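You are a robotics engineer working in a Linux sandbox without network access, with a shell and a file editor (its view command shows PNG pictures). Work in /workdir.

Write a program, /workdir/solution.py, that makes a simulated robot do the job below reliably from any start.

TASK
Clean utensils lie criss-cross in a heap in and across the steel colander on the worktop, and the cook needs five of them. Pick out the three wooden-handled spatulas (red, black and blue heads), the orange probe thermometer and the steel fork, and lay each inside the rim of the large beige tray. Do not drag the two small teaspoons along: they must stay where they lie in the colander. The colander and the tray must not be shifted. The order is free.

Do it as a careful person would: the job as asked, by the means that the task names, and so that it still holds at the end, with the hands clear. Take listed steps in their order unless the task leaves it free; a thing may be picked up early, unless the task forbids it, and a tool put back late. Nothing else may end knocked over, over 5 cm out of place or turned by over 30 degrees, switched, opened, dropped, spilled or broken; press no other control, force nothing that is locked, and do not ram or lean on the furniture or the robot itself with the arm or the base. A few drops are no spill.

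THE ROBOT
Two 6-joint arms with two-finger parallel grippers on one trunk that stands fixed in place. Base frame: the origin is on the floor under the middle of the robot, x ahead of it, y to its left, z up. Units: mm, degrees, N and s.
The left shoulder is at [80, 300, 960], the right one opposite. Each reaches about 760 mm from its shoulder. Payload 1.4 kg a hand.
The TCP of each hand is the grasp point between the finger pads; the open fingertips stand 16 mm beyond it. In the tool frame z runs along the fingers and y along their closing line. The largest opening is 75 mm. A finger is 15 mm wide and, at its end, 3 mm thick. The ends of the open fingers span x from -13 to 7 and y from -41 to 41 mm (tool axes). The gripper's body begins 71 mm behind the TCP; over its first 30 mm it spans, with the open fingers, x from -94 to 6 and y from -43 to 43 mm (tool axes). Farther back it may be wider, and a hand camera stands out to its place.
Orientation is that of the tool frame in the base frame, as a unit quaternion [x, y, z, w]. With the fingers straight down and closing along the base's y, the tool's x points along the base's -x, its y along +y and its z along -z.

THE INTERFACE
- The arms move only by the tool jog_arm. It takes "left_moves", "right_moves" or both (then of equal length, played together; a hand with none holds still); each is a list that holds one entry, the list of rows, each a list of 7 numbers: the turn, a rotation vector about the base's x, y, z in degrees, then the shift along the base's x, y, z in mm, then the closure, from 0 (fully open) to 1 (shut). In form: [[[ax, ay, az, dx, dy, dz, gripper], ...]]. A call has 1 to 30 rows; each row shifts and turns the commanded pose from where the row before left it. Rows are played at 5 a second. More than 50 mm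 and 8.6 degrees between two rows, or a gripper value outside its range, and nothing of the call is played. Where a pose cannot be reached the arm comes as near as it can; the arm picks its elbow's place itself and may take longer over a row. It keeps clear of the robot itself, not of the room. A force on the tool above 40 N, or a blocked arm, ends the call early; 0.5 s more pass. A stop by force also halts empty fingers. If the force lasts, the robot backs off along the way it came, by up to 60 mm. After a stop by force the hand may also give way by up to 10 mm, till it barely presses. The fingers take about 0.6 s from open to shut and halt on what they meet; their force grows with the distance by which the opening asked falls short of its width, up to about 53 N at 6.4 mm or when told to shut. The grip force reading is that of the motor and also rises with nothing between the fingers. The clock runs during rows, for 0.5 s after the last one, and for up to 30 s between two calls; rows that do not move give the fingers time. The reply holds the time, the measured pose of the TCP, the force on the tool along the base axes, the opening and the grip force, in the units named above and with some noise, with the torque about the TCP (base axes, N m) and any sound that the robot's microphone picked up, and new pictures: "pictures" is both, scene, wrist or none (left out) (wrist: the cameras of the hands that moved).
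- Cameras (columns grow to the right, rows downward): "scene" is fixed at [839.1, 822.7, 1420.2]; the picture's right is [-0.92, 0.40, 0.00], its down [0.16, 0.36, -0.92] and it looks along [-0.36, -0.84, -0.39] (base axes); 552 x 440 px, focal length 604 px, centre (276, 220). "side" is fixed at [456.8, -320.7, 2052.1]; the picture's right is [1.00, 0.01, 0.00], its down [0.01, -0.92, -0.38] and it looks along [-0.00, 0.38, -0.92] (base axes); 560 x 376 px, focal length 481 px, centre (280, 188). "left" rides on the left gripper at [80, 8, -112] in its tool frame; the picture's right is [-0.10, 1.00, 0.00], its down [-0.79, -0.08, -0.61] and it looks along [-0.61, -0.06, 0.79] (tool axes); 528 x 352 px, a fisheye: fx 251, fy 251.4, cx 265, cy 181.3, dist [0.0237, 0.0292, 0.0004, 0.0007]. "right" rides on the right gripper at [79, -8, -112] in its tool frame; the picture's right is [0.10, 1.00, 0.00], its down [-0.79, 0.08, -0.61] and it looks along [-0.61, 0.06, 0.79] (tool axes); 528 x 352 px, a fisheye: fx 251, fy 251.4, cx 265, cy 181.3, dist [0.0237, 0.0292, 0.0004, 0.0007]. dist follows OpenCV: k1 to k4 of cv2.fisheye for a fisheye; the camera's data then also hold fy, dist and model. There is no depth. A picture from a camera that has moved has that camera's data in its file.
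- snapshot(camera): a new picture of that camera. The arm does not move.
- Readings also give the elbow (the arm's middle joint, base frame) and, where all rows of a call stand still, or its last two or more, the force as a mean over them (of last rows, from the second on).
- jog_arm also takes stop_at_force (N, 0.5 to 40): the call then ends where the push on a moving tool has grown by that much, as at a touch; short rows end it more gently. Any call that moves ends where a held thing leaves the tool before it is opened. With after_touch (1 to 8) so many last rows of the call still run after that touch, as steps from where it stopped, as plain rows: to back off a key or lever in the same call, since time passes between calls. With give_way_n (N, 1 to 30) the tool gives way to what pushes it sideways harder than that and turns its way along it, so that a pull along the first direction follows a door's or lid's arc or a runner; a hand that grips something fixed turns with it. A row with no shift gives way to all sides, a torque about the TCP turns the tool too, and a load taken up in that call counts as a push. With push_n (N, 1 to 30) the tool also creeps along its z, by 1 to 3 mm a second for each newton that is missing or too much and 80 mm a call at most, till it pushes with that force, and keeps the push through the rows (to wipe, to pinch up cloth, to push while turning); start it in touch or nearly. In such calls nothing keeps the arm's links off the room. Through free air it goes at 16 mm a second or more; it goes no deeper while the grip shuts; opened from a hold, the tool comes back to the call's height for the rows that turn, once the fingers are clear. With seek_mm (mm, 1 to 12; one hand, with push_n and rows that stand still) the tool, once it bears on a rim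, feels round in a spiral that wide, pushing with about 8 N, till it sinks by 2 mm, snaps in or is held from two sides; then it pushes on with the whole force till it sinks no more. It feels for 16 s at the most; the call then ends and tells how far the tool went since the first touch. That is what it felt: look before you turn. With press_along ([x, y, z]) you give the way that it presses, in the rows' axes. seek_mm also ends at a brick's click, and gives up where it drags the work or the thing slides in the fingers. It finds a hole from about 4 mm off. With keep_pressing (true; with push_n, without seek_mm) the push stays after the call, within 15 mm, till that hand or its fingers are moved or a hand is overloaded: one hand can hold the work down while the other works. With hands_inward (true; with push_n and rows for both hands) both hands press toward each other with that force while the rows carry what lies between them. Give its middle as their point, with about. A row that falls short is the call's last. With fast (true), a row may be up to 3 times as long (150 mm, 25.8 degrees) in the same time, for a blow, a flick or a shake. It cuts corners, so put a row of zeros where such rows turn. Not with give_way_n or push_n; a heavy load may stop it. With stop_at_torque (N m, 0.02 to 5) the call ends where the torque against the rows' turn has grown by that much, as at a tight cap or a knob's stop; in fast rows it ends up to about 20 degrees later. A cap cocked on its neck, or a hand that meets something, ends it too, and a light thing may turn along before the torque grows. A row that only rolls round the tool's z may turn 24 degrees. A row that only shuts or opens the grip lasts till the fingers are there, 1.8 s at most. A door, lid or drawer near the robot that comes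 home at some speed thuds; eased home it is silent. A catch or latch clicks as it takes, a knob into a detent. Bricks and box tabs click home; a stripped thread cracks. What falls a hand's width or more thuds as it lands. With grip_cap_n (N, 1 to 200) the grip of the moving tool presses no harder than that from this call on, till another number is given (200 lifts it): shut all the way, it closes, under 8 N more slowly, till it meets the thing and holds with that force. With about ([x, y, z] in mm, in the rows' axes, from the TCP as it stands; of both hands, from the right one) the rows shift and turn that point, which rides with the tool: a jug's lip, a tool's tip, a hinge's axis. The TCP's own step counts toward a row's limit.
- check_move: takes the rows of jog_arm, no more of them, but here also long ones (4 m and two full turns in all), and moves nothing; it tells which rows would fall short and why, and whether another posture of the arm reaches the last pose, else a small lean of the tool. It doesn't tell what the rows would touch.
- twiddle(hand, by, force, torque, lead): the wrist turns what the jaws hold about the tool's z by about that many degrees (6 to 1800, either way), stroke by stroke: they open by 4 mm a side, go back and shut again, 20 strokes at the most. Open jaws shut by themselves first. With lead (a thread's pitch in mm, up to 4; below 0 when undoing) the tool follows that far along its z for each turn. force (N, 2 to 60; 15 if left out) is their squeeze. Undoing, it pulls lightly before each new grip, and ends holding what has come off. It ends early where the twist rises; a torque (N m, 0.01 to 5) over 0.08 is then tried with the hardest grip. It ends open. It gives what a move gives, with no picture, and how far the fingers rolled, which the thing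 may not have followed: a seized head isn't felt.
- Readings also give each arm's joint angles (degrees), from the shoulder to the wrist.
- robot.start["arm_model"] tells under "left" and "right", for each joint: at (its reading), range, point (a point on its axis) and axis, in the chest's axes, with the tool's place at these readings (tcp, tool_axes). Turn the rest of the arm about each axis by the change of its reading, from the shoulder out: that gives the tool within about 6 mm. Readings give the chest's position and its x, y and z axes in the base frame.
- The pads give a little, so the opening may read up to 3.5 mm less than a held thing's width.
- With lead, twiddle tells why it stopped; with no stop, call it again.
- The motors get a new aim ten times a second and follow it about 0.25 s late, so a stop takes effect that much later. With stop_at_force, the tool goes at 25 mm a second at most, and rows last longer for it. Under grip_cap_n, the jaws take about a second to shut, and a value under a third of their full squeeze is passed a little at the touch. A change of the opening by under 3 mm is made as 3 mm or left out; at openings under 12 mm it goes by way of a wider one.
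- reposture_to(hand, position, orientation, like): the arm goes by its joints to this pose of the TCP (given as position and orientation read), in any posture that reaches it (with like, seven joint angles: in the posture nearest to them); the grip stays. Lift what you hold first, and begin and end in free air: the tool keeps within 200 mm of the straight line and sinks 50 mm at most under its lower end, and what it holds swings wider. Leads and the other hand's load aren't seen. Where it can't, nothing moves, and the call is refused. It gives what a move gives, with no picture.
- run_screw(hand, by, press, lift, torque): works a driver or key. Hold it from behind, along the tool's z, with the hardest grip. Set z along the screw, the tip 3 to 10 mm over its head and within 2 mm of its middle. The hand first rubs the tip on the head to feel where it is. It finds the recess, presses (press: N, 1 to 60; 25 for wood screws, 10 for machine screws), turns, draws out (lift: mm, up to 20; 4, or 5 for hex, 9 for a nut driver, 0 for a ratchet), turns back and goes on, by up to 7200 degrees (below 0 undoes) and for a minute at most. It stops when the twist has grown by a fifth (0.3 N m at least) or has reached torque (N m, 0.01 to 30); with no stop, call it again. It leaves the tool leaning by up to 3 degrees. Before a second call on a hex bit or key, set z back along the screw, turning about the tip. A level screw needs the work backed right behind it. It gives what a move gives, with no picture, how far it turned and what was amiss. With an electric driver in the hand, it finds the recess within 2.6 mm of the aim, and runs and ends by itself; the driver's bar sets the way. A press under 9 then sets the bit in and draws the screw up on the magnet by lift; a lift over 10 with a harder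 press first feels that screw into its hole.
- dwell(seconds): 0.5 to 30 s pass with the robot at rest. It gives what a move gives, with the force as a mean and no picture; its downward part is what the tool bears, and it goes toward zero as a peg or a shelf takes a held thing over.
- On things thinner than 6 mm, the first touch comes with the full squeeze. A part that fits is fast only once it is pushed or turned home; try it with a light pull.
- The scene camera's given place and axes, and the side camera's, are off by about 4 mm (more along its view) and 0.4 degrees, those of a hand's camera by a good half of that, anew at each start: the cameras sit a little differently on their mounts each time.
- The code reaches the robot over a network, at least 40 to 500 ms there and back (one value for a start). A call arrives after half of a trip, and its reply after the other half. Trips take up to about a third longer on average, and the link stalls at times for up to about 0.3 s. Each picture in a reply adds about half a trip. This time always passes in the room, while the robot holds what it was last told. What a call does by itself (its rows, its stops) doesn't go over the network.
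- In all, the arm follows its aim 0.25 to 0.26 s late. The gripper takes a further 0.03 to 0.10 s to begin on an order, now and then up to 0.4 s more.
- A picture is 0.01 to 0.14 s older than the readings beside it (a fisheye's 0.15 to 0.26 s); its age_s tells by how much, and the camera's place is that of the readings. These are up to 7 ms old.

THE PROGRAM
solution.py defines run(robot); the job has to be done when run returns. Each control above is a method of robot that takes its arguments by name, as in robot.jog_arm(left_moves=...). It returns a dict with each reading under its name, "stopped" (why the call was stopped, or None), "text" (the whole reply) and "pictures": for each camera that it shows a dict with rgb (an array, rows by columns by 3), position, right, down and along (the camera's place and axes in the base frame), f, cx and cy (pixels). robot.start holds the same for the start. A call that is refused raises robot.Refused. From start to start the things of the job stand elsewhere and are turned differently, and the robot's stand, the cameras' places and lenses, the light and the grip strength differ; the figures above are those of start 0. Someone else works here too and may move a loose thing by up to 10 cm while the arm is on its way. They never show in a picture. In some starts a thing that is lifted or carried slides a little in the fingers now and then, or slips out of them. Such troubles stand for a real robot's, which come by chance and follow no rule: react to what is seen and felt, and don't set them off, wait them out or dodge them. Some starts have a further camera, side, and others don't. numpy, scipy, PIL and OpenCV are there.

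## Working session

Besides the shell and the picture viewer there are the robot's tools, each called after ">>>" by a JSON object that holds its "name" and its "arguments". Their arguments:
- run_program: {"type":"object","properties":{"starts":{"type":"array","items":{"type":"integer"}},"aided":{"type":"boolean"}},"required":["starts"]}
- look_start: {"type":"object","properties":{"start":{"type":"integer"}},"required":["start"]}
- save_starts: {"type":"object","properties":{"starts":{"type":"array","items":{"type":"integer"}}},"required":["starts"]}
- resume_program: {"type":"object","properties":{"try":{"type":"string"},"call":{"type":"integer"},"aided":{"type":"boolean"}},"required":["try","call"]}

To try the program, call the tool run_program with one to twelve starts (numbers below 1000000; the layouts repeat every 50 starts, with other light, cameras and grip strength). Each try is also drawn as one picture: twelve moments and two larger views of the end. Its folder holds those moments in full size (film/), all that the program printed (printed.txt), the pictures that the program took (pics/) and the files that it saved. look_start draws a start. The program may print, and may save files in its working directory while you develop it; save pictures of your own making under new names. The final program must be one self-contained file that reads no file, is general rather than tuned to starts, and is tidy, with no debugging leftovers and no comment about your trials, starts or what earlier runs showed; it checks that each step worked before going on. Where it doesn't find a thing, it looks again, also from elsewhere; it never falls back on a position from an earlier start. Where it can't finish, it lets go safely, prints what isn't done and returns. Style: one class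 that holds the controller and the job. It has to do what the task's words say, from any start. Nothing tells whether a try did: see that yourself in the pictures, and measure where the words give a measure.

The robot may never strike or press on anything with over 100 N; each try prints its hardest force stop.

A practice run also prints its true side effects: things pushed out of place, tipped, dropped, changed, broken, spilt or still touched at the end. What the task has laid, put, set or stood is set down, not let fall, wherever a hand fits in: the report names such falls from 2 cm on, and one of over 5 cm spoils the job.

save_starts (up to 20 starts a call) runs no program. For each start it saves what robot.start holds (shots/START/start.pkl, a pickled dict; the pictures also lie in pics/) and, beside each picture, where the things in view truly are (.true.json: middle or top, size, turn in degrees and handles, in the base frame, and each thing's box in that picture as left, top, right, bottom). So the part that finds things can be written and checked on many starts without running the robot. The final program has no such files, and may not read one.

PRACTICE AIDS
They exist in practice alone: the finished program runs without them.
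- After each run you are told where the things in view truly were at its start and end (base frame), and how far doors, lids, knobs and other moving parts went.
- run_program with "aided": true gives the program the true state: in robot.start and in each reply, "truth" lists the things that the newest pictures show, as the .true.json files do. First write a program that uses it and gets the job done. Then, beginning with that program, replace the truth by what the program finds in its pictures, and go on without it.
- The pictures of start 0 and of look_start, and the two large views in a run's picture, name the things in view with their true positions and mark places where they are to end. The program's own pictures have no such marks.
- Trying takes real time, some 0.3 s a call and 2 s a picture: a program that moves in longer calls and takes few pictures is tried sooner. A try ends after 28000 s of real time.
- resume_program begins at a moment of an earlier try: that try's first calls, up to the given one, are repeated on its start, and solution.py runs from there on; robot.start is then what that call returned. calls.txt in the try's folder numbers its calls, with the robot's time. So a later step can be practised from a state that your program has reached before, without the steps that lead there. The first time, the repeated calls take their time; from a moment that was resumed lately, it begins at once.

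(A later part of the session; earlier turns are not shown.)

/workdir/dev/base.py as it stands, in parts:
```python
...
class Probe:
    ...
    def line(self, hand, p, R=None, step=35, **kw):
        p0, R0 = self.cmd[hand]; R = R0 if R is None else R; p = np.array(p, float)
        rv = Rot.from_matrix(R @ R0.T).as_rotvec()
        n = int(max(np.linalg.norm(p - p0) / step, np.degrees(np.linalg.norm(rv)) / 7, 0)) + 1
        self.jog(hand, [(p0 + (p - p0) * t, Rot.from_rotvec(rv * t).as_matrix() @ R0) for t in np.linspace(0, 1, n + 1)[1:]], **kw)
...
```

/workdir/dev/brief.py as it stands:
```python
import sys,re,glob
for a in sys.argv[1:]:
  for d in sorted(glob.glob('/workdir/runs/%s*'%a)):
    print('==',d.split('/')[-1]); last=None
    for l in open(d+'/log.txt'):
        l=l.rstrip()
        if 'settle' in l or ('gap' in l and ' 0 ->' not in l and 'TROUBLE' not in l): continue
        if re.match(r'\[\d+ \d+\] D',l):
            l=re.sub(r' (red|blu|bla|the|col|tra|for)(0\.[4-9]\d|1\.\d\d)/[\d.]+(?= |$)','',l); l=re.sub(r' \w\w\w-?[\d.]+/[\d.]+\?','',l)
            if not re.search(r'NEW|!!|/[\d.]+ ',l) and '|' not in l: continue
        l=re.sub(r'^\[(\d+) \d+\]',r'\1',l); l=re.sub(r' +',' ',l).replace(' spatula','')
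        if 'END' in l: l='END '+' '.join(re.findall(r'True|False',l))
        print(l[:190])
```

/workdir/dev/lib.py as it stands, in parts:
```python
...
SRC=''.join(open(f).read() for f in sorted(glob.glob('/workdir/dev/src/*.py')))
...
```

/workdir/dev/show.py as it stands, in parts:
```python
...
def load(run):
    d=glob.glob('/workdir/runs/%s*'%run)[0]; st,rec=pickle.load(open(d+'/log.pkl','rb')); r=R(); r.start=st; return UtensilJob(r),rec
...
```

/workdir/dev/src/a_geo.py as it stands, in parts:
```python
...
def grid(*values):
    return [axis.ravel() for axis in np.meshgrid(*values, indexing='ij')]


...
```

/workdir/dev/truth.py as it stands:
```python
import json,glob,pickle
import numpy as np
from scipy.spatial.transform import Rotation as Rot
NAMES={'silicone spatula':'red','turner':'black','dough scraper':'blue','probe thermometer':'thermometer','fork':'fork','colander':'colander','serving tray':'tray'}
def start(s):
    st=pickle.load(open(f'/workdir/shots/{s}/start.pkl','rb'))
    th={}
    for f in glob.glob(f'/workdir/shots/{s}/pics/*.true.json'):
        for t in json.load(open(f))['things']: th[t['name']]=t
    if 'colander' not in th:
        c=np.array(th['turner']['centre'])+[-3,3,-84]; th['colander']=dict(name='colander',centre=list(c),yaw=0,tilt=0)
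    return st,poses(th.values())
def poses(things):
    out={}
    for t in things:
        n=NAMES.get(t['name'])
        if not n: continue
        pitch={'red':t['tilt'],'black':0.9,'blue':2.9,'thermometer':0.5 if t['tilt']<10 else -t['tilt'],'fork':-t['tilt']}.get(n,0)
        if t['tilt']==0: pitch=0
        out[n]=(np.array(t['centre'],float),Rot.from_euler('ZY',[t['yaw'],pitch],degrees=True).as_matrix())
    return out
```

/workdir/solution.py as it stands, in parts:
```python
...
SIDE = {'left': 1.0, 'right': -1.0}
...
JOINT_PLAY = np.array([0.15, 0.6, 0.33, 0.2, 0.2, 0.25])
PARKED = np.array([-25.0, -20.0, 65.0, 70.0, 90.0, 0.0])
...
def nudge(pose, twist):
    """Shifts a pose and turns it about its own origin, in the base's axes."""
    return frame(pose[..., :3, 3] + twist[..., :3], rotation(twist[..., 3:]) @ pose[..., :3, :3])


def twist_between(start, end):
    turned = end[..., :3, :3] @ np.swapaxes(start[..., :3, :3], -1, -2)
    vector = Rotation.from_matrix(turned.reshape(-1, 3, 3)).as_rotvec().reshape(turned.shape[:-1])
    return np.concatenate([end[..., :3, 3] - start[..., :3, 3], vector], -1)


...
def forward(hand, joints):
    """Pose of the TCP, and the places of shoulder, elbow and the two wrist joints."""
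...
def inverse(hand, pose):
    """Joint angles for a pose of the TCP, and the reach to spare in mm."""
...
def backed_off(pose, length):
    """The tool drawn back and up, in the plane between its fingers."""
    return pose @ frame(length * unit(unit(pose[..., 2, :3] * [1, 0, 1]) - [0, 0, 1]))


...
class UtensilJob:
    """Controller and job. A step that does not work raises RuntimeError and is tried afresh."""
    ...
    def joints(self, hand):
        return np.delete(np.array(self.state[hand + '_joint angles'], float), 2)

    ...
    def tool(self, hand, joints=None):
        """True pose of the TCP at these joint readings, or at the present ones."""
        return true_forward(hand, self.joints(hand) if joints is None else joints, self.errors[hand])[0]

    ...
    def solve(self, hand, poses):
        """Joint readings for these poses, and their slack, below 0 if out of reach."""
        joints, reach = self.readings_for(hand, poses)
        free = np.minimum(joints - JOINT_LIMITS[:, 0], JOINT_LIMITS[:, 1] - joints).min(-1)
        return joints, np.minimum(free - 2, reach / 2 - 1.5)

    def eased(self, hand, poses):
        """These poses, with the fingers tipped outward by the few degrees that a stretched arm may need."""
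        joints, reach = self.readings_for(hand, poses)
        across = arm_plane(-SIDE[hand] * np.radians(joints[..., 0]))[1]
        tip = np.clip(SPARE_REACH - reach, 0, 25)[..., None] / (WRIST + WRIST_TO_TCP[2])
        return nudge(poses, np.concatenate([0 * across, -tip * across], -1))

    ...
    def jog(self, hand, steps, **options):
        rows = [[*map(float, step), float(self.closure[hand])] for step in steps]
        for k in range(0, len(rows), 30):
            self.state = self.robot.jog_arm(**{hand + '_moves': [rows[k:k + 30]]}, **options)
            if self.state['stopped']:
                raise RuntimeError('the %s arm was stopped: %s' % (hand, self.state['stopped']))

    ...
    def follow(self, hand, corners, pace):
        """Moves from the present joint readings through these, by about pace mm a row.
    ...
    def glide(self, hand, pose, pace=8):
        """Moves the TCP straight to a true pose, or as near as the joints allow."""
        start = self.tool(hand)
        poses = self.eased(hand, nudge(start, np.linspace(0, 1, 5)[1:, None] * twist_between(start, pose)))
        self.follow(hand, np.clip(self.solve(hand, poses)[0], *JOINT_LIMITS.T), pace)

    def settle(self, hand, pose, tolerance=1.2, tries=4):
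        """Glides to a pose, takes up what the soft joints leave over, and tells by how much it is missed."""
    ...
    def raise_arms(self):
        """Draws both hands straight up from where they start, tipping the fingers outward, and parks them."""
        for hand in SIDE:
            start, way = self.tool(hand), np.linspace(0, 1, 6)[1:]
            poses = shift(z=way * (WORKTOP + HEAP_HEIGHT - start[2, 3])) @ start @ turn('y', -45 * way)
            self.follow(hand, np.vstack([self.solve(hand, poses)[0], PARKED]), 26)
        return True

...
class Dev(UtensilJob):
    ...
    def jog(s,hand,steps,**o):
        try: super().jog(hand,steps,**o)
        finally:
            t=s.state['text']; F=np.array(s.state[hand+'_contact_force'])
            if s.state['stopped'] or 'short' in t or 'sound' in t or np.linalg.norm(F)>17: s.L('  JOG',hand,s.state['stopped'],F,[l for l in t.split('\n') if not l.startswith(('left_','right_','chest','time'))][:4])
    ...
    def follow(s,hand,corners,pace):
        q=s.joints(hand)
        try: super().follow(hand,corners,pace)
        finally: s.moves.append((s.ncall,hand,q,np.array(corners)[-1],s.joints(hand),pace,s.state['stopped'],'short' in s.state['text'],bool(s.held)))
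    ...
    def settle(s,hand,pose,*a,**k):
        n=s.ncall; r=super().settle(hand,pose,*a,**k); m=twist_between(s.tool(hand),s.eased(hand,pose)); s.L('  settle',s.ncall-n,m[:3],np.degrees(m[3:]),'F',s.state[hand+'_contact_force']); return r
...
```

```bash
cd /workdir/dev; python brief.py 012_start61 | uniq | cut -c1-150 | awk '/TAKE thermo/{p=1} p' | head -30;  python brief.py 012_start64 | uniq | cut -c1-150 | awk '/TAKE fork/{p=1} p' | head -30
```

```text
248 TAKE thermometer left w 33 cost 11.0 u-53 lean68 roll-1 skew0 off[-0. -1.]
271 gap left 0 -> 33.3 49.7
276 D31 lss tra0.53/1.4>NEW0.52(8) blu0.26/1.8 {1 -1 -1 y1 t3/1} | u-52 lean67 roll-2 skew0 off[1.5 0.3]
281 D32 lss the0.27/0.8>NEW0.57(60) {-5 -13 25 y-2 t19/14} | u-47 lean52 roll29 skew2 off[ 7.1 -12.4]
281 TAKE thermometer right w 33 cost 11.3 u-16 lean-40 roll0 skew-0 off[ 0. -0.8]
283 JOG right None [2.5 0.6 3.7] ['right hand out of reach, approached as far as the arm can: row 17 (row 17: joint 4 at its end (1 is at the shoulder
284 JOG right None [1.8 0. 1.5] ['right hand out of reach, approached as far as the arm can: row 12 (row 12: joint 4 at its end (1 is at the shoulder)
285 JOG right None [ 0.8 -1.5 1.1] ['right hand out of reach, approached as far as the arm can: row 16 (row 16: joint 4 at its end (1 is at the should
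291 D33 rss the0.13/0.4!! {-5 -13 25 y-2 t19/14} | u-47 lean52 roll29 skew2 off[ 7.1 -12.4]
291 TROUBLE thermometer the thermometer is not where it was
296 D34 lss the0.48/0.7>NEW0.66(17) {2 -25 18 y-8 t11/44} | u-52 lean55 roll31 skew2 off[19.4 -7.4]
296 TAKE thermometer right w 3.6 cost 13.0 u61 lean-30 roll0 skew-0 off[ 0. -0.9]
303 D35 rss {1 -26 17 y-8 t11/45} | u-52 lean55 roll31 skew2 off[19.4 -7.4]
308 D36 rss {1 -25 18 y-7 t11/45} | u-52 lean55 roll31 skew2 off[19.4 -7.4]
311 gap right 0 -> 0.0 38.6
311 TROUBLE thermometer the fingers missed the thermometer
318 D37 lss the0.19/0.4>NEW0.69(32) {6 -11 28 y2 t8/46} | u-56 lean51 roll32 skew15 off[ 15.3 -11.5]
318 TAKE thermometer right w 33 cost 11.6 u-16 lean-40 roll0 skew-0 off[ 0. -0.8]
320 JOG right None [ 3.2 -0.1 2.8] ['right hand out of reach, approached as far as the arm can: row 14 (row 14: joint 4 at its end (1 is at the should
321 JOG right None [4.6 1.6 3.8] ['right hand out of reach, approached as far as the arm can: row 5 (row 5: joint 4 at its end (1 is at the shoulder);
322 JOG right None [8.4 2.8 7.4] ['right hand out of reach, approached as far as the arm can: row 1 (row 1: joint 4 at its end (1 is at the shoulder);
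328 D38 rss the-0.05/0.5!! {6 -11 28 y2 t8/46} | u-56 lean51 roll32 skew15 off[ 15.3 -11.5]
328 TROUBLE thermometer the thermometer is not where it was
333 D39 lss the0.47/0.8>NEW0.78(16) {16 9 39 y-6 t35/56} | u-63 lean44 roll12 skew16 off[ -0.7 -18. ]
333 TAKE thermometer right w 33 cost 12.7 u-16 lean-40 roll0 skew-0 off[ 0. -0.8]
341 D40 rss {15 10 39 y-6 t35/56} | u-63 lean44 roll12 skew16 off[ -0.7 -18. ]
347 D41 rss {16 10 38 y-6 t35/56} | u-63 lean44 roll12 skew16 off[ -0.7 -18. ]
351 gap right 0 -> 14.6 50.0
355 TROUBLE thermometer the thermometer has slipped out
371 D42 lllss blu0.34/2.3 the-0.01/0.9>NEW0.90(134) for>NEW0.53() {-0 -1 1 y0 t31/29}
392 TAKE fork left w 24 cost 9.1 u39 lean-62 roll0 skew-0 off[ 0. -1.3]
409 gap left 0 -> 22.8 53.8
414 D43 lss for0.36/1.4>NEW0.53(4) {-8 -1 -0 y-0 t30/28} | u47 lean-62 roll-4 skew0 off[-0.7 -1.9]
419 D44 lss for0.25/1.1>NEW0.59(41) {25 4 -5 y-1 t11/35} | u15 lean-61 roll30 skew-0 off[-5.7 5.6]
419 TAKE fork right w 10 cost 9.0 u-45 lean30 roll0 skew0 off[ 0. -0.9]
421 JOG right None [ 3.8 -2.1 6.9] ['right hand out of reach, approached as far as the arm can: row 11 (row 11: joint 4 at its end (1 is at the should
422 JOG right None [-3.3 0.6 -2.3] ['right hand out of reach, approached as far as the arm can: row 2 (row 2: joint 4 at its end (1 is at the shoulder
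423 JOG right None [-0.1 -1. 1.4] ['right hand out of reach, approached as far as the arm can: row 2 (row 2: joint 4 at its end (1 is at the shoulder)
429 D45 rss for0.38/0.5 {25 1 -2 y-0 t20/34} | u16 lean-61 roll19 skew-1 off[-5.5 1.7]
430 JOG right None [-8.6 1.2 -7.7] ['right hand out of reach, approached as far as the arm can: row 2 (row 2: joint 4 at its end (1 is at the shoulder
435 D46 rss for0.27/0.6!! {25 2 -2 y-0 t20/35} | u16 lean-61 roll19 skew-1 off[-5.5 1.7]
436 JOG right None [-4. 1.2 -3.8] ['right hand out of reach, approached as far as the arm can: row 1 (row 1: joint 4 at its end (1 is at the shoulder)
438 JOG right None [-5.9 0.6 -7.1] ['right hand out of reach, approached as far as the arm can: row 3 (row 3: joint 4 at its end (1 is at the shoulder
442 JOG right None [-0.5 0.4 -2.7] ['right hand out of reach, approached as far as the arm can: row 2 (row 2: joint 4 at its end (1 is at the shoulder
443 TROUBLE fork the fingers did not get to the fork
446 JOG left None [ 2. 13.3 0.3] ['left hand out of reach, approached as far as the arm can: row 2 (row 2: the arm would meet the other arm; short by 
447 JOG left None [ 1.5 14.1 1.6] ['left hand out of reach, approached as far as the arm can: row 1 (row 1: the arm would meet the other arm; short by
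451 D47 lss for0.36/0.7>NEW0.73(22) {18 -8 6 y-1 t53/51} | u16 lean-64 roll2 skew1 off[14.1 -4.6]
451 TAKE fork right w 10 cost 8.8 u-45 lean40 roll0 skew0 off[ 0. -0.8]
452 JOG right None [-10.2 -9.1 -11.5] ["right joints allow a turn about the tool's z of: [0.0, 0.0]"]
454 JOG right stopped in row 3 (right hand): the arm was blocked (hand on the other arm); the commanded pose is now the measured one [-0.3 0.8 -0.3] [
454 TROUBLE fork the right arm was stopped: stopped in row 3 (right hand): the arm was blocked (hand on the other arm); the commanded pose is now the 
460 D48 lss for0.01/0.6!! {23 -13 4 y-1 t26/23} | u16 lean-64 roll2 skew1 off[14.1 -4.6]
460 TAKE fork right w 10 cost 9.8 u-57 lean40 roll0 skew0 off[ 0. -0.8]
466 D49 rss for0.18/0.6!! {24 -14 3 y-1 t26/23} | u16 lean-64 roll2 skew1 off[14.1 -4.6]
472 D50 rss for0.03/0.5!! {24 -14 3 y-1 t26/23} | u16 lean-64 roll2 skew1 off[14.1 -4.6]
480 gap right 0 -> 0.0 40.5
480 TROUBLE fork the fingers missed the fork
487 D51 lss for0.13/1.0>NEW0.57(41) {-7 1 2 y-0 t40/40} | u46 lean-76 roll5 skew-0 off[-2.7 -5.3]
487 TAKE fork right w 10 cost 9.3 u-57 lean30 roll0 skew0 off[ 0. -0.9]
```

```bash
cd /workdir/dev; cat > e1_tail.py <<'E'

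import pickle
def run(robot):
    j=UtensilJob(robot); log=[]; jog=j.jog
    cmd={h:forward(h,j.joints(h))[0] for h in SIDE}
    def spy(h,steps,**o):
        for s in steps: cmd[h]=nudge(cmd[h],np.r_[s[3:],np.radians(s[:3])])
        jog(h,steps,**o); log.append((h,cmd[h].copy(),j.joints(h),np.array(steps),'short' in j.state['text'],tag[0]))
    tag=['move']; j.jog=spy; j.raise_arms(); rng=np.random.default_rng(1)
    for h in SIDE:
        for el,sh in ((60,30),(36,40),(28,48),(24,45)):
            q=np.array([-5.,sh,el,180-sh-el-50,90,0]); tag[0]='move'; j.follow(h,q[None],26); j.follow(h,q[None],26)
            tag[0]='probe'
            for k in range(26):
                d=rng.normal(0,1,6)*np.array([2,1.5,5,.3,.3,.3])*rng.choice((.5,1,2)); d[0]=np.clip(d[0],-4,4)
                off=(forward(h,j.joints(h))[0]-forward(h,q)[0])[:3,3]; d[:3]-=.4*off
                spy(h,np.r_[d[3:],d[:3]][None])
                if k%6==5: j.state=robot.dwell(seconds=.7); log.append((h,cmd[h].copy(),j.joints(h),np.zeros((1,6)),False,'dwell'))
        tag[0]='move'; j.follow(h,PARKED[None],26)
    pickle.dump(log,open('e1.pkl','wb'))
E
python - <<'E'
from lib import *
open('/workdir/solution.py','w').write(SRC+open('e1_tail.py').read())
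for el,sh in ((60,30),(36,40),(28,48),(24,45)):
    q=np.array([-5.,sh,el,180-sh-el-50,90,0]); P=forward('left',q)[0]; print(P[:3,3],P[:3,2],inverse('left',P)[1])
E
```

```text
[ 610.66  348.18 1060.45] [ 0.76  0.07 -0.64] 41.43625659968666
[ 626.5   349.56 1091.53] [ 0.76  0.07 -0.64] 9.68633512337476
[ 652.9   351.87 1065.95] [ 0.76  0.07 -0.64] 3.9784682293505966
[ 627.5   349.65 1102.3 ] [ 0.76  0.07 -0.64] 2.058572600215598
```

>>> {"name": "run_program", "arguments": {"starts": [140,72], "aided": true}}

```text
start 140: the program ran to its end; ended at 276 s after 260 calls; force stops 0; side effects: none; picture: runs/013_start140/film.png
truly, at the start (base frame, mm): silicone spatula middle [526.0, 112.0, 1075.0], turned 39.0 degrees; serving tray middle [605.0, -238.0, 924.0], turned 0.0 degrees; turner middle [532.0, 106.0, 1065.0], turned 130.0 degrees; dough scraper middle [528.0, 105.0, 1054.0], turned 80.0 degrees; probe thermometer middle [559.0, 125.0, 1010.0], turned 36.0 degrees; fork middle [513.0, 129.0, 995.0], turned 143.0 degrees; dishwasher power button middle [482.0, -416.0, 771.0], slid to -0.0 (shut 0.0, open 2.0); dishwasher program dial middle [473.0, -475.0, 777.0], turned to 0.0 degrees (shut 0.0, open 240.0); granite board middle [569.0, 178.0, 916.0], turned 0.0 degrees; washing machine start button middle [539.0, -156.0, 760.0], slid to -0.0 (shut 0.0, open 2.0); colander middle [528.0, 110.0, 986.0], turned 0.0 degrees; thermometer button middle [492.0, 68.0, 974.0], slid to -0.0 (shut 0.0, open 4.0); washing machine program dial middle [531.0, 102.0, 776.0], turned to -0.0 degrees (shut 0.0, open 315.0); washing machine soap drawer middle [622.0, 280.0, 770.0], slid to 0.0 (shut 0.0, open 200.0); teaspoon middle [619.0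, 110.0, 929.0], turned 110.0 degrees; washing machine power button middle [539.0, -51.0, 760.0], slid to -0.0 (shut 0.0, open 2.0)
truly, at the end (base frame, mm): silicone spatula middle [526.0, 112.0, 1075.0], turned 39.0 degrees; serving tray middle [605.0, -238.0, 924.0], turned 0.0 degrees; turner middle [532.0, 106.0, 1065.0], turned 130.0 degrees; dough scraper middle [528.0, 105.0, 1054.0], turned 80.0 degrees; probe thermometer middle [559.0, 125.0, 1010.0], turned 36.0 degrees; fork middle [513.0, 129.0, 995.0], turned 143.0 degrees
truly, parts that move: dishwasher power button slides from 0 (shut) to 2 (open) mm: -0 at the start, -0 to -0 on the way, -0 at the end; dishwasher program dial turns from 0 (shut) to 240 (open) degrees: 0 at the start, 0 to 0 on the way, 0 at the end; washing machine start button slides from 0 (shut) to 2 (open) mm: -0 at the start, -0 to -0 on the way, -0 at the end; thermometer button slides from 0 (shut) to 4 (open) mm: -0 at the start, -0 to -0 on the way, -0 at the end; washing machine program dial turns from 0 (shut) to 315 (open) degrees: -0 at the start, -0 to -0 on the way, -0 at the end; washing machine soap drawer slides from 0 (shut) to 200 (open) mm: 0 at the start, 0 to 0 on the way, 0 at the end; washing machine power button slides from 0 (shut) to 2 (open) mm: -0 at the start, -0 to -0 on the way, -0 at the end

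start 72: the program crashed; ended at 84 s after 73 calls; force stops 1, the hardest at 40 N; side effects: none; picture: runs/013_start72/film.png
truly, at the start (base frame, mm): silicone spatula middle [410.0, 209.0, 1085.0], turned 40.0 degrees; serving tray middle [455.0, -138.0, 924.0], turned 0.0 degrees; turner middle [415.0, 207.0, 1072.0], turned 130.0 degrees; dough scraper middle [411.0, 205.0, 1063.0], turned 80.0 degrees; probe thermometer middle [414.0, 211.0, 1048.0], turned 40.0 degrees; fork middle [392.0, 223.0, 996.0], turned 142.0 degrees; dishwasher program dial middle [323.0, -375.0, 777.0], turned to 0.0 degrees (shut 0.0, open 240.0); granite board middle [452.0, 278.0, 918.0], turned 0.0 degrees; colander middle [412.0, 210.0, 988.0], turned 0.0 degrees; teaspoon middle [414.0, 211.0, 953.0], turned 20.0 degrees; dishwasher power button middle [332.0, -316.0, 771.0], slid to -0.0 (shut 0.0, open 2.0); thermometer button middle [342.0, 151.0, 1059.0], slid to -0.0 (shut 0.0, open 4.0); dishwasher start button middle [332.0, -654.0, 771.0], slid to -0.0 (shut 0.0, open 2.0); washing machine soap drawer middle [472.0, 380.0, 770.0], slid to 0.0 (shut 0.0, open 200.0); teaspoon middle [502.0, 210.0, 930.0], turned 110.0 degrees; coffee capsule middle [624.0, -446.0, 929.0], turned 0.0 degrees
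truly, at the end (base frame, mm): silicone spatula middle [580.0, 375.0, 934.0], turned 32.0 degrees; serving tray middle [455.0, -138.0, 924.0], turned 0.0 degrees; turner middle [457.0, 383.0, 988.0], turned 96.0 degrees; dough scraper middle [437.0, 334.0, 1017.0], turned 93.0 degrees; probe thermometer middle [453.0, 150.0, 1014.0], turned 13.0 degrees; fork middle [377.0, 176.0, 996.0], turned 158.0 degrees; teaspoon middle [502.0, 210.0, 930.0], turned 110.0 degrees; granite board middle [452.0, 278.0, 918.0], turned 0.0 degrees; washing machine soap drawer middle [472.0, 380.0, 770.0], slid to 0.0 (shut 0.0, open 200.0); teaspoon middle [402.0, 169.0, 953.0], turned 22.0 degrees; colander middle [399.0, 166.0, 988.0], turned 3.0 degrees; dish brush middle [888.0, 155.0, 1015.0], turned 0.0 degrees; brush pot middle [888.0, 155.0, 955.0], turned 0.0 degrees; kitchen spray trigger middle [950.0, 341.0, 1076.0], turned to -0.0 degrees (shut 0.0, open 22.0); thermometer button middle [369.0, 130.0, 974.0], slid to -0.0 (shut 0.0, open 4.0); washing-up liquid bottle middle [965.0, 430.0, 1034.0], turned -80.0 degrees
truly, parts that move: dishwasher program dial turns from 0 (shut) to 240 (open) degrees: 0 at the start, 0 to 0 on the way, 0 at the end; dishwasher power button slides from 0 (shut) to 2 (open) mm: -0 at the start, -0 to -0 on the way, -0 at the end; thermometer button slides from 0 (shut) to 4 (open) mm: -0 at the start, -0 to -0 on the way, -0 at the end; dishwasher start button slides from 0 (shut) to 2 (open) mm: -0 at the start, -0 to -0 on the way, -0 at the end; washing machine soap drawer slides from 0 (shut) to 200 (open) mm: 0 at the start, 0 to 0 on the way, 0 at the end; kitchen spray trigger turns from 0 (shut) to 22 (open) degrees: -0 at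 the start, -0 to -0 on the way, -0 at the end
Traceback (most recent call last):
  File "solution.py", line 1375, in run
    spy(h,np.r_[d[3:],d[:3]][None])
    ~~~^^^^^^^^^^^^^^^^^^^^^^^^^^^^
  File "solution.py", line 1366, in spy
    jog(h,steps,**o); log.append((h,cmd[h].copy(),j.joints(h),np.array(steps),'short' in j.state['text'],tag[0]))
    ~~~^^^^^^^^^^^^^
  File "solution.py", line 1061, in jog
    raise RuntimeError('the %s arm was stopped: %s' % (hand, self.state['stopped']))
RuntimeError: the left arm was stopped: stopped in row 1 (left hand): the force on the tool passed its limit at 40 N (the readings are from after the stop); the commanded pose is now the measured one
```

```bash
cd /workdir/dev; cat > an1.py <<'E'
from lib import *
import matplotlib; matplotlib.use('Agg'); import matplotlib.pyplot as plt
L=pickle.load(open('/workdir/runs/013_start140/e1.pkl','rb'))
fig,ax=plt.subplots(4,2,figsize=(16,12))
for c,h in enumerate(SIDE):
    r=[l for l in L if l[0]==h and l[5]!='move']
    C=np.array([l[1] for l in r]); Q=np.array([l[2] for l in r]); M=forward(h,Q)[0]; qc,reach=inverse(h,C)
    print(h,sum(l[4] for l in r),reach.min())
    ax[0,c].plot(C[:,2,3]-M[:,2,3],'.-',label='dz'); ax[0,c].plot(C[:,0,3]-M[:,0,3],'.-',label='dx'); ax[0,c].plot(reach.clip(-5,15),'k',label='reach'); ax[0,c].legend(); ax[0,c].grid()
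    for k in (1,2,3):
        d=qc[:,k]-Q[:,k]; mv=np.r_[0,np.diff(Q[:,k])]
        ax[k,c].plot(d,'-',c='gray'); ax[k,c].scatter(np.arange(len(d)),d,c=np.where(mv>.04,'r',np.where(mv<-.04,'b','k')),s=14); ax[k,c].grid(); ax[k,c].set_ylim(np.median(d)-3,np.median(d)+3)
plt.tight_layout(); plt.savefig('v.png',dpi=80)
E
python an1.py
```

```text
Traceback (most recent call last):
  File "/workdir/dev/an1.py", line 2, in <module>
    import matplotlib; matplotlib.use('Agg'); import matplotlib.pyplot as plt
    ^^^^^^^^^^^^^^^^^
ModuleNotFoundError: No module named 'matplotlib'
```

View /workdir/dev/v.png

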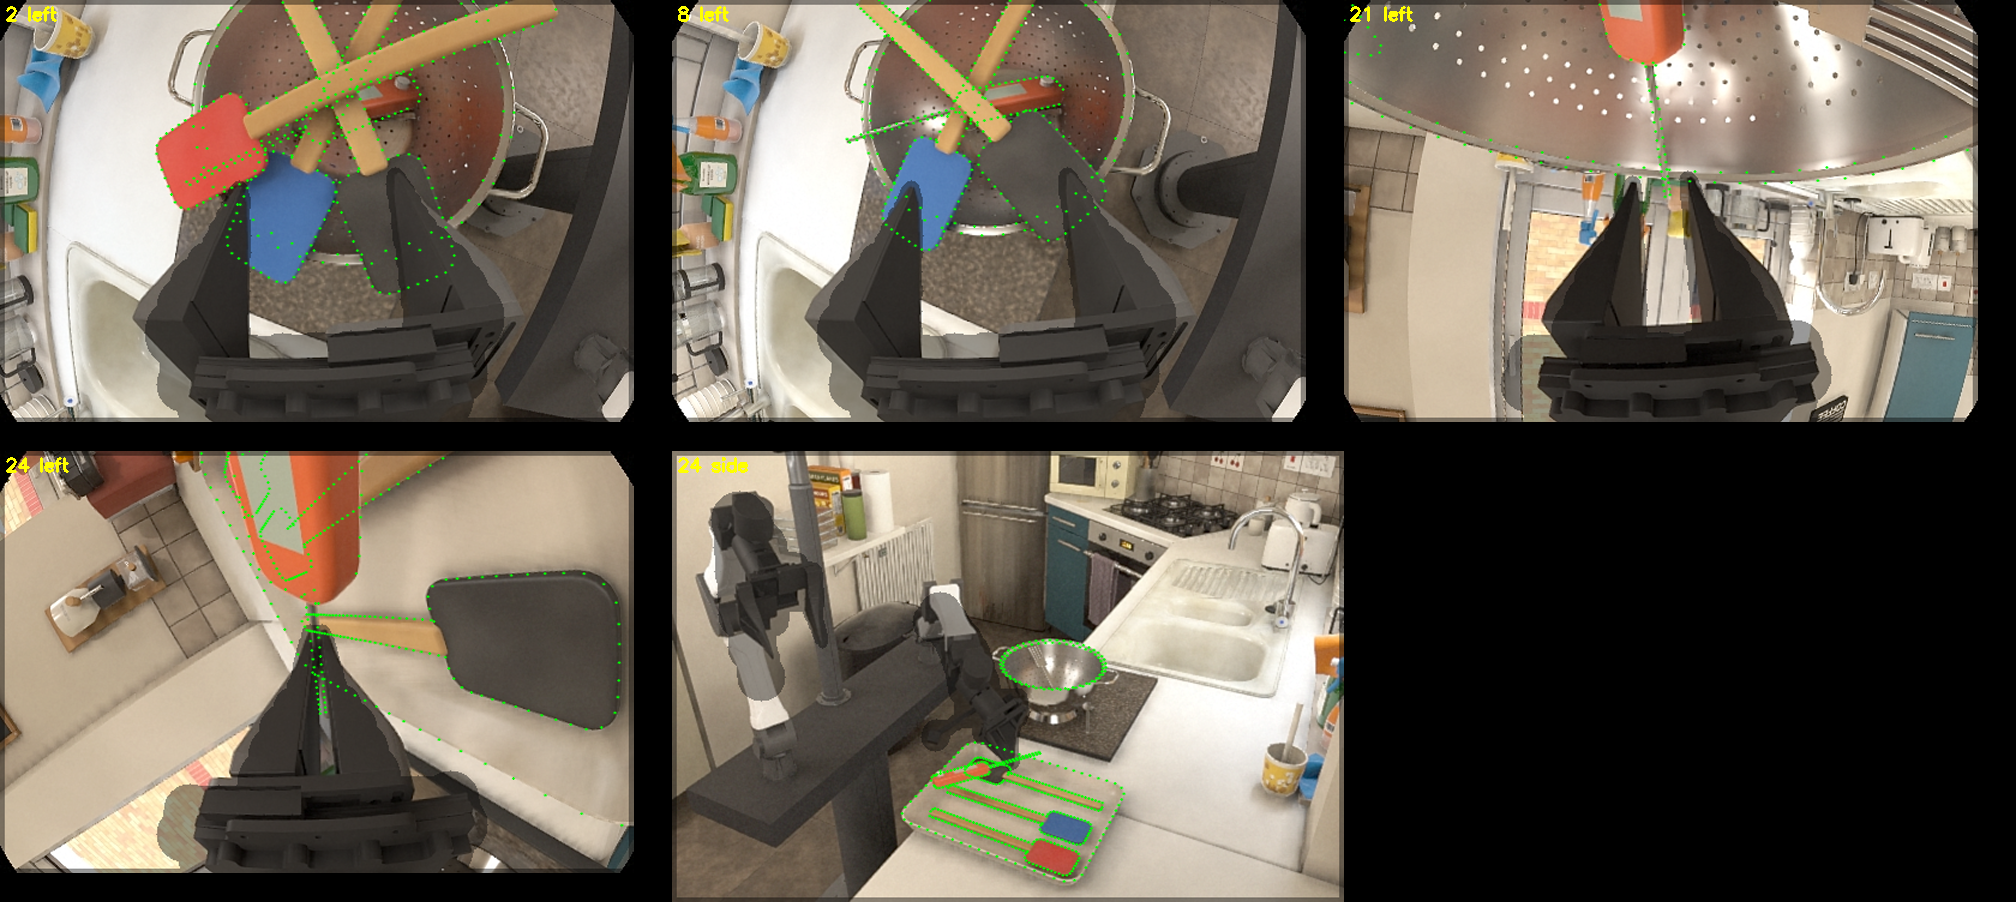

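```bash
cd /workdir/dev; cat > an1.py <<'E'
from lib import *
L=pickle.load(open('/workdir/runs/013_start140/e1.pkl','rb'))
def plot(series,lo,hi,step,cols=None):
    im=np.full((200,640,3),255,np.uint8); Y=lambda v:int(200-(v-lo)/(hi-lo)*200)
    for g in np.arange(np.ceil(lo/step)*step,hi,step): cv2.line(im,(0,Y(g)),(640,Y(g)),(220,220,220)); cv2.putText(im,'%g'%g,(0,Y(g)),0,.35,(0,0,0))
    for s,c in zip(series,((120,120,120),(0,160,0),(0,0,0))):
        p=np.array([(25+5*i,Y(v)) for i,v in enumerate(s)],np.int32); cv2.polylines(im,[p],False,c)
        if cols is not None:
            for u,k in zip(p,cols): cv2.circle(im,tuple(u),2,(0,0,255) if k>.04 else (255,0,0) if k<-.04 else (0,0,0),-1)
    return im
cols=[]
for c,h in enumerate(SIDE):
    r=[l for l in L if l[0]==h and l[5]!='move']
    C=np.array([l[1] for l in r]); Q=np.array([l[2] for l in r]); M=forward(h,Q)[0]; qc,reach=inverse(h,C)
    print(h,sum(l[4] for l in r),reach.min())
    ims=[plot([C[:,2,3]-M[:,2,3],C[:,0,3]-M[:,0,3],reach.clip(-5,15)],-15,20,5)]
    for k in (1,2,3):
        d=qc[:,k]-Q[:,k]; ims.append(plot([d],np.median(d)-2.5,np.median(d)+2.5,.5,np.r_[0,np.diff(Q[:,k])]))
    cols.append(np.vstack(ims))
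cv2.imwrite('v.png',np.hstack(cols))
E
python an1.py
```

```text
left 0 -2.2557003389498504
right 7 -44.156518983743126
```

View /workdir/dev/v.png

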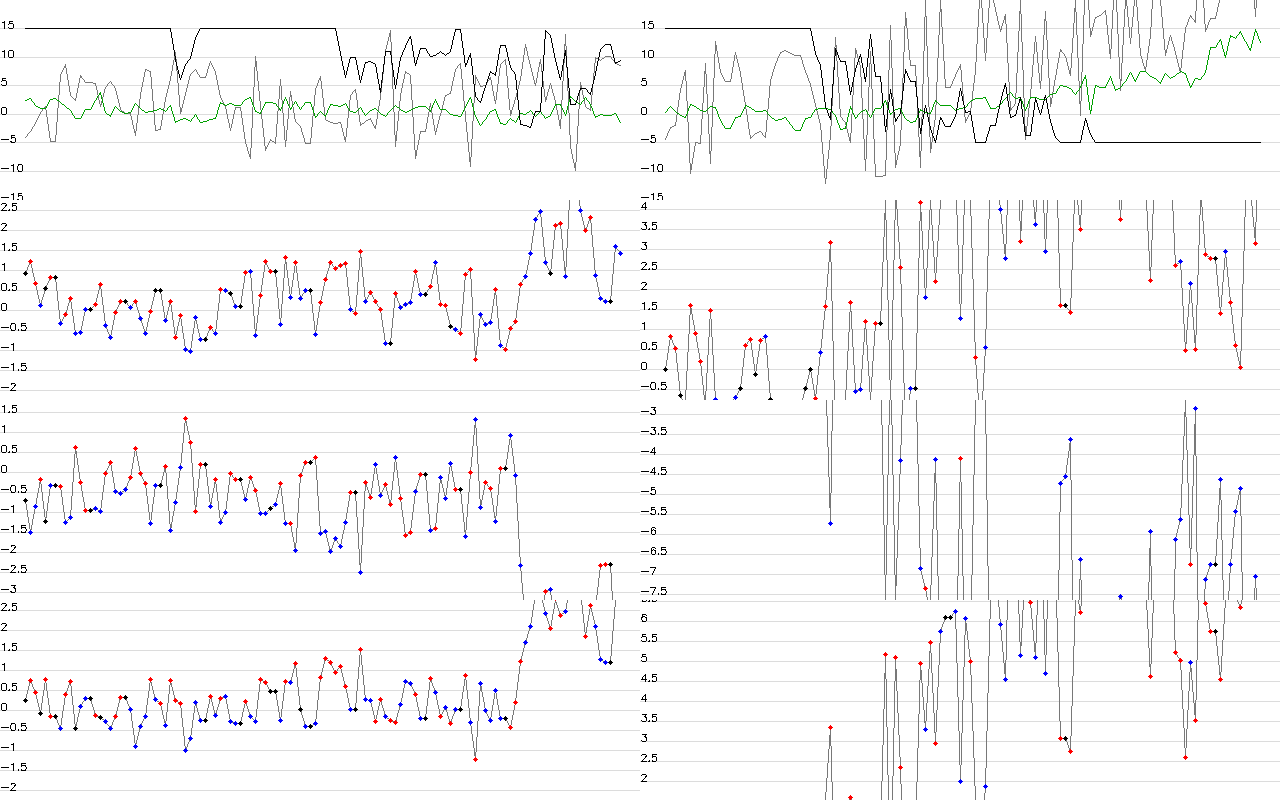

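```bash
cd /workdir/dev; cat > an2.py <<'E'
from lib import *
L=pickle.load(open('/workdir/runs/013_start140/e1.pkl','rb'))
for h in SIDE:
    r=[l for l in L if l[0]==h and l[5]!='move']
    C=np.array([l[1] for l in r]); Q=np.array([l[2] for l in r]); M=forward(h,Q)[0]; qc,reach=inverse(h,C)
    print(h,'min elbow',np.sort(Q[:,2])[:12], 'dwell moves',np.abs(np.diff(Q,axis=0))[[l[5]=='dwell' for l in r[1:]]].max(0))
    for i in range(1,22): print('dcmd',(qc[i]-qc[i-1])[:4],'dq',(Q[i]-Q[i-1])[:4],'d',(qc[i]-Q[i])[:4],'dz %.1f'%(C[i,2,3]-M[i,2,3]))
E
python an2.py
```

```text
left min elbow [16.1 17.6 18.  24.7 24.9 25.2 25.8 28.4 28.6 29.  29.6 29.7] dwell moves [0.1 0.2 1.1 0.2 0.  0.1]
dcmd [-0.14  1.31 -2.99  2.01] dq [-0.1  1.  -2.2  1.5] d [ 0.02  1.21 -1.51  0.75] dz -2.9
dcmd [ 0.1  -0.34  0.05  0.2 ] dq [ 0.1  0.2 -0.6  0.5] d [ 0.02  0.67 -0.86  0.46] dz -1.6
dcmd [ 0.03 -0.66  0.79 -0.55] dq [ 0.  -0.1  0.1  0. ] d [ 0.05  0.11 -0.18 -0.09] dz 0.4
dcmd [ 0.05  0.43 -1.06  1.26] dq [0.  0.  0.  0.4] d [ 0.11  0.54 -1.24  0.77] dz 1.4
dcmd [-0.29  0.57 -1.7   0.18] dq [ 0.   0.3 -2.6  1.1] d [-0.18  0.81 -0.34 -0.15] dz -4.8
dcmd [0. 0. 0. 0.] dq [-0.1  0.   0.   0. ] d [-0.08  0.81 -0.34 -0.15] dz -4.8
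dcmd [ 0.44 -2.14  6.68 -5.1 ] dq [ 0.1 -1.   6.7 -4.8] d [ 0.26 -0.33 -0.36 -0.45] dz 6.9
dcmd [ 0.1   0.31 -2.19  1.96] dq [ 0.1  0.1 -1.3  1.1] d [ 0.26 -0.12 -1.25  0.4 ] dz 8.7
dcmd [-0.06  0.51 -1.89  1.53] dq [ 0.1  0.1 -2.   1.2] d [ 0.1   0.29 -1.14  0.73] dz 3.2
dcmd [-0.21 -0.98  1.86 -1.19] dq [-0.1 -0.1  0.1  0. ] d [-0.02 -0.59  0.62 -0.46] dz 2.5
dcmd [-0.2  -0.27 -0.08  0.46] dq [-0.2 -0.3  0.8 -0.1] d [-0.02 -0.56 -0.26  0.1 ] dz 6.8
dcmd [-0.38 -1.12  1.51 -0.62] dq [-0.1 -1.7  2.2 -0.8] d [-0.3   0.02 -0.95  0.29] dz 5.6
dcmd [0. 0. 0. 0.] dq [0. 0. 0. 0.] d [-0.3   0.02 -0.95  0.29] dz 5.6
dcmd [-0.07  0.22 -0.15 -0.31] dq [-0.1  0.1 -0.2  0.1] d [-0.27  0.14 -0.9  -0.12] dz 5.3
dcmd [ 0.09  0.61 -0.48 -0.07] dq [ 0.   0.1 -0.4  0. ] d [-0.18  0.65 -0.98 -0.19] dz 1.3
dcmd [ 0.16 -1.34  4.24 -4.3 ] dq [ 0.  -0.3  3.3 -4.2] d [-0.02 -0.39 -0.04 -0.29] dz 4.7
dcmd [ 0.02 -1.29  2.59 -1.36] dq [ 0.1 -1.   2.3 -1.2] d [-0.1  -0.68  0.25 -0.45] dz 5.8
dcmd [-0.11  0.71 -1.23  0.81] dq [-0.1  0.1 -0.5  0.5] d [-0.11 -0.07 -0.48 -0.14] dz 4.5
dcmd [ 0.03  0.38 -1.45  1.08] dq [ 0.   0.1 -1.4  0.6] d [-0.08  0.21 -0.53  0.33] dz 0.9
dcmd [0. 0. 0. 0.] dq [ 0.   0.  -0.1  0. ] d [-0.08  0.21 -0.43  0.33] dz 0.2
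dcmd [ 0.11 -0.24  0.5  -0.5 ] dq [ 0.1 -0.1  0.2 -0.2] d [-0.07  0.08 -0.14  0.03] dz 0.2
right min elbow [13.5 15.4 16.2 16.3 16.6 17.4 17.9 18.3 18.4 18.5 18.6 19.2] dwell moves [0.1 0.7 0.6 1.1 0.2 0.3]
dcmd [ 0.18  1.82 -6.26  4.13] dq [ 0.2  1.  -4.3  2.7] d [ 0.01  0.83 -1.06  0.72] dz -2.3
dcmd [-0.56 -0.2  -1.56  2.37] dq [-0.3  0.1 -2.   2.6] d [-0.26  0.53 -0.62  0.49] dz -1.9
dcmd [-0.09 -1.17  4.42 -3.34] dq [-0.1  0.   3.3 -2.2] d [-0.24 -0.65  0.5  -0.65] dz 4.3
dcmd [-0.72 -1.67  3.94 -2.6 ] dq [-0.8 -1.2  3.7 -2.3] d [-0.16 -1.11  0.74 -0.95] dz 7.7
dcmd [ -0.16   3.83 -10.97   7.38] dq [-0.1  1.1 -9.1  5.3] d [-0.22  1.62 -1.13  1.13] dz -10.4
dcmd [0. 0. 0. 0.] dq [ 0.   0.7 -0.4  0.6] d [-0.22  0.92 -0.73  0.53] dz -5.0
dcmd [ 0.1  -0.6   2.84 -2.08] dq [ 0.   0.1  1.5 -1.1] d [-0.12  0.22  0.61 -0.45] dz -5.0
dcmd [ 1.01 -2.41  7.35 -5.38] dq [ 0.5 -1.1  7.4 -4.8] d [ 0.4  -1.09  0.57 -1.03] dz 8.9
dcmd [ 0.67  2.88 -8.77  6.05] dq [ 0.9  0.3 -6.9  3.7] d [ 0.17  1.49 -1.3   1.32] dz -8.6
dcmd [-0.09 -2.64  9.52 -7.89] dq [-0.1 -0.4  9.  -6.5] d [ 0.18 -0.75 -0.78 -0.07] dz 12.7
dcmd [-0.64 -0.81  1.76 -0.56] dq [-0.3 -0.7  0.8 -0.4] d [-0.15 -0.85  0.18 -0.23] dz 7.3
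dcmd [-0.22 -0.45  0.28  0.54] dq [-0.3 -0.5  0.3  0.1] d [-0.07 -0.81  0.16  0.21] dz 5.8
dcmd [0. 0. 0. 0.] dq [0. 0. 0. 0.] d [-0.07 -0.81  0.16  0.21] dz 5.8
dcmd [ 0.06 -0.18 -1.52  1.71] dq [ 0.  -0.3 -0.6  1.6] d [-0.01 -0.69 -0.76  0.32] dz 10.8
dcmd [ 0.22  0.22  0.26 -0.07] dq [0. 0. 0. 0.] d [ 0.21 -0.47 -0.5   0.25] dz 7.1
dcmd [-0.02  1.17 -1.92  0.9 ] dq [ 0.2  0.1 -1.1  0.4] d [-0.01  0.6  -1.32  0.75] dz 1.6
dcmd [ 0.05  0.24 -0.42  0.04] dq [ 0.   0.1 -1.2  0.4] d [ 0.04  0.75 -0.54  0.39] dz -4.2
dcmd [ 0.67 -0.85  2.26 -1.76] dq [ 0.3  0.   0.8 -0.6] d [ 0.41 -0.11  0.93 -0.77] dz -3.4
dcmd [ 0.29  2.34 -7.52  4.95] dq [ 0.4  1.5 -5.7  3.3] d [ 0.3   0.74 -0.89  0.88] dz -3.1
dcmd [0. 0. 0. 0.] dq [ 0.  -0.1  0.   0. ] d [ 0.3   0.84 -0.89  0.88] dz -4.0
dcmd [ 0.68 -1.58  6.17 -5.72] dq [ 0.9  0.   4.9 -4.3] d [ 0.08 -0.75  0.38 -0.54] dz 5.9
```

```bash
cd /workdir/dev; cat > e2_tail.py <<'E'

import pickle
class T(UtensilJob):
    gain=3; rest=0; jrate=0
    def follow(self, hand, corners, pace):
        corners = np.vstack([self.joints(hand), corners])
        joints = np.vstack([np.linspace(a, b, 60) for a, b in zip(corners, corners[1:])])
        poses = forward(hand, joints)[0]
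        steps = twist_between(poses[:-1], poses[1:])
        sizes = np.maximum(np.linalg.norm(steps[:, :3], axis=-1), 220 * np.linalg.norm(steps[:, 3:], axis=-1))
        sizes = np.maximum(sizes, self.jrate*np.abs(np.diff(joints,axis=0)).max(-1))
        way = np.r_[0, np.cumsum(sizes + 1e-9)]
        marks = np.linspace(0, way[-1], 2 + int(way[-1] / pace))
        joints = np.stack([np.interp(marks, way, angles) for angles in joints.T], -1)
        leads = [self.lead[hand]]
        for change in np.diff(joints, axis=0):
            leads.append(np.clip(leads[-1] + self.gain * change, -JOINT_PLAY, JOINT_PLAY))
        self.lead[hand] = leads[-1]
        poses = forward(hand, joints + leads)[0]
        steps = twist_between(poses[:-1], poses[1:])
        self.jog(hand, np.vstack([np.c_[np.degrees(steps[:, 3:]), steps[:, :3]],np.zeros((self.rest,6))]))
        self.trace.append(self.tool(hand))
    def miss(s,h,P): return np.linalg.norm(twist_between(s.tool(h), s.eased(h,P)) * [1, 1, 1, 60, 60, 60])
    def via(s,h,Ps): s.follow(h,s.solve(h,s.eased(h,np.stack(Ps)))[0],8)
def run(robot):
    j=T(robot); j.trace=[]; j.raise_arms(); log=[]
    for h in SIDE:
        for ci,(el,sh,pitch,q4) in enumerate(((100,5,85,90),(70,22,65,75),(50,32,50,90),(38,38,50,110),(30,42,45,90))):
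            for name in ('C0','C1','C2','C3','C4'):
              for rep in range(2):
                rng=np.random.default_rng(ci*10+rep)
                q=np.array([-14.,sh,el,90+pitch-sh-el,q4,0]); P=forward(h,q)[0]
                j.gain,j.rest,j.jrate={'C0':(3,0,0),'C1':(0,1,3),'C2':(3,1,3),'C3':(0,1,3),'C4':(1,1,3)}[name]
                j.follow(h,np.vstack([q+rng.normal(0,3,6)+[0,-8,0,0,0,0],j.solve(h,j.eased(h,backed_off(P,45 if name in('C0','C1') else 60)))[0]]),26); j.trace=[]
                Ps=[P]
                for s in (2.5,1): Ps.append(nudge(Ps[-1],np.r_[rng.normal(0,s,3),0,0,0]))
                P=Ps[2]
                if name in('C0','C1'):
                    j.settle(h,backed_off(Ps[0],45),2.5,2); j.settle(h,backed_off(Ps[1],20),2.5,2); j.settle(h,backed_off(P,17),2,2); n=len(j.trace); j.settle(h,P,1.5,6)
                else:
                    for k,w in ((0,45),(1,32),(1,20),(2,11),(2,5)): j.glide(h,backed_off(Ps[k],w))
                    n=len(j.trace); j.glide(h,P)
                    for _ in range(4):
                        if j.miss(h,P)<1.5: break
                        j.via(h,[backed_off(P,22 if name=='C3' else 12),P])
                j.state=robot.dwell(seconds=.7); j.trace.append(j.tool(h))
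                log.append((h,ci,name,n,twist_between(j.eased(h,P),np.array(j.trace))))
        j.follow(h,PARKED[None],26)
    pickle.dump(log,open('e2.pkl','wb'))
E
python - <<'E'
from lib import *
open('/workdir/solution.py','w').write(SRC+open('e2_tail.py').read())
for el,sh,pitch,q4 in ((100,5,85,90),(70,22,65,75),(50,32,50,90),(38,38,50,110),(30,42,45,90)):
    q=np.array([-14.,sh,el,90+pitch-sh-el,q4,0]); P=forward('left',q)[0]; print(q,P[:3,3],P[:3,2],inverse('left',P)[1])
E
```

```text
[-14.   5. 100.  70.  90.   0.] [324.17 365.87 974.32] [ 0.08  0.02 -1.  ] 139.32705519876515
[-14.  22.  70.  63.  75.   0.] [ 482.87  361.07 1024.93] [ 0.46 -0.15 -0.88] 60.89704122516076
[-14.  32.  50.  58.  90.   0.] [ 559.59  424.56 1065.02] [ 0.62  0.16 -0.77] 25.58606332788986
[-14.  38.  38.  64. 110.   0.] [ 550.81  480.99 1080.82] [ 0.5   0.48 -0.72] 11.500013627978376
[-14.  42.  30.  63.  90.   0.] [ 593.56  433.03 1087.91] [ 0.69  0.17 -0.71] 5.172489711049309
```

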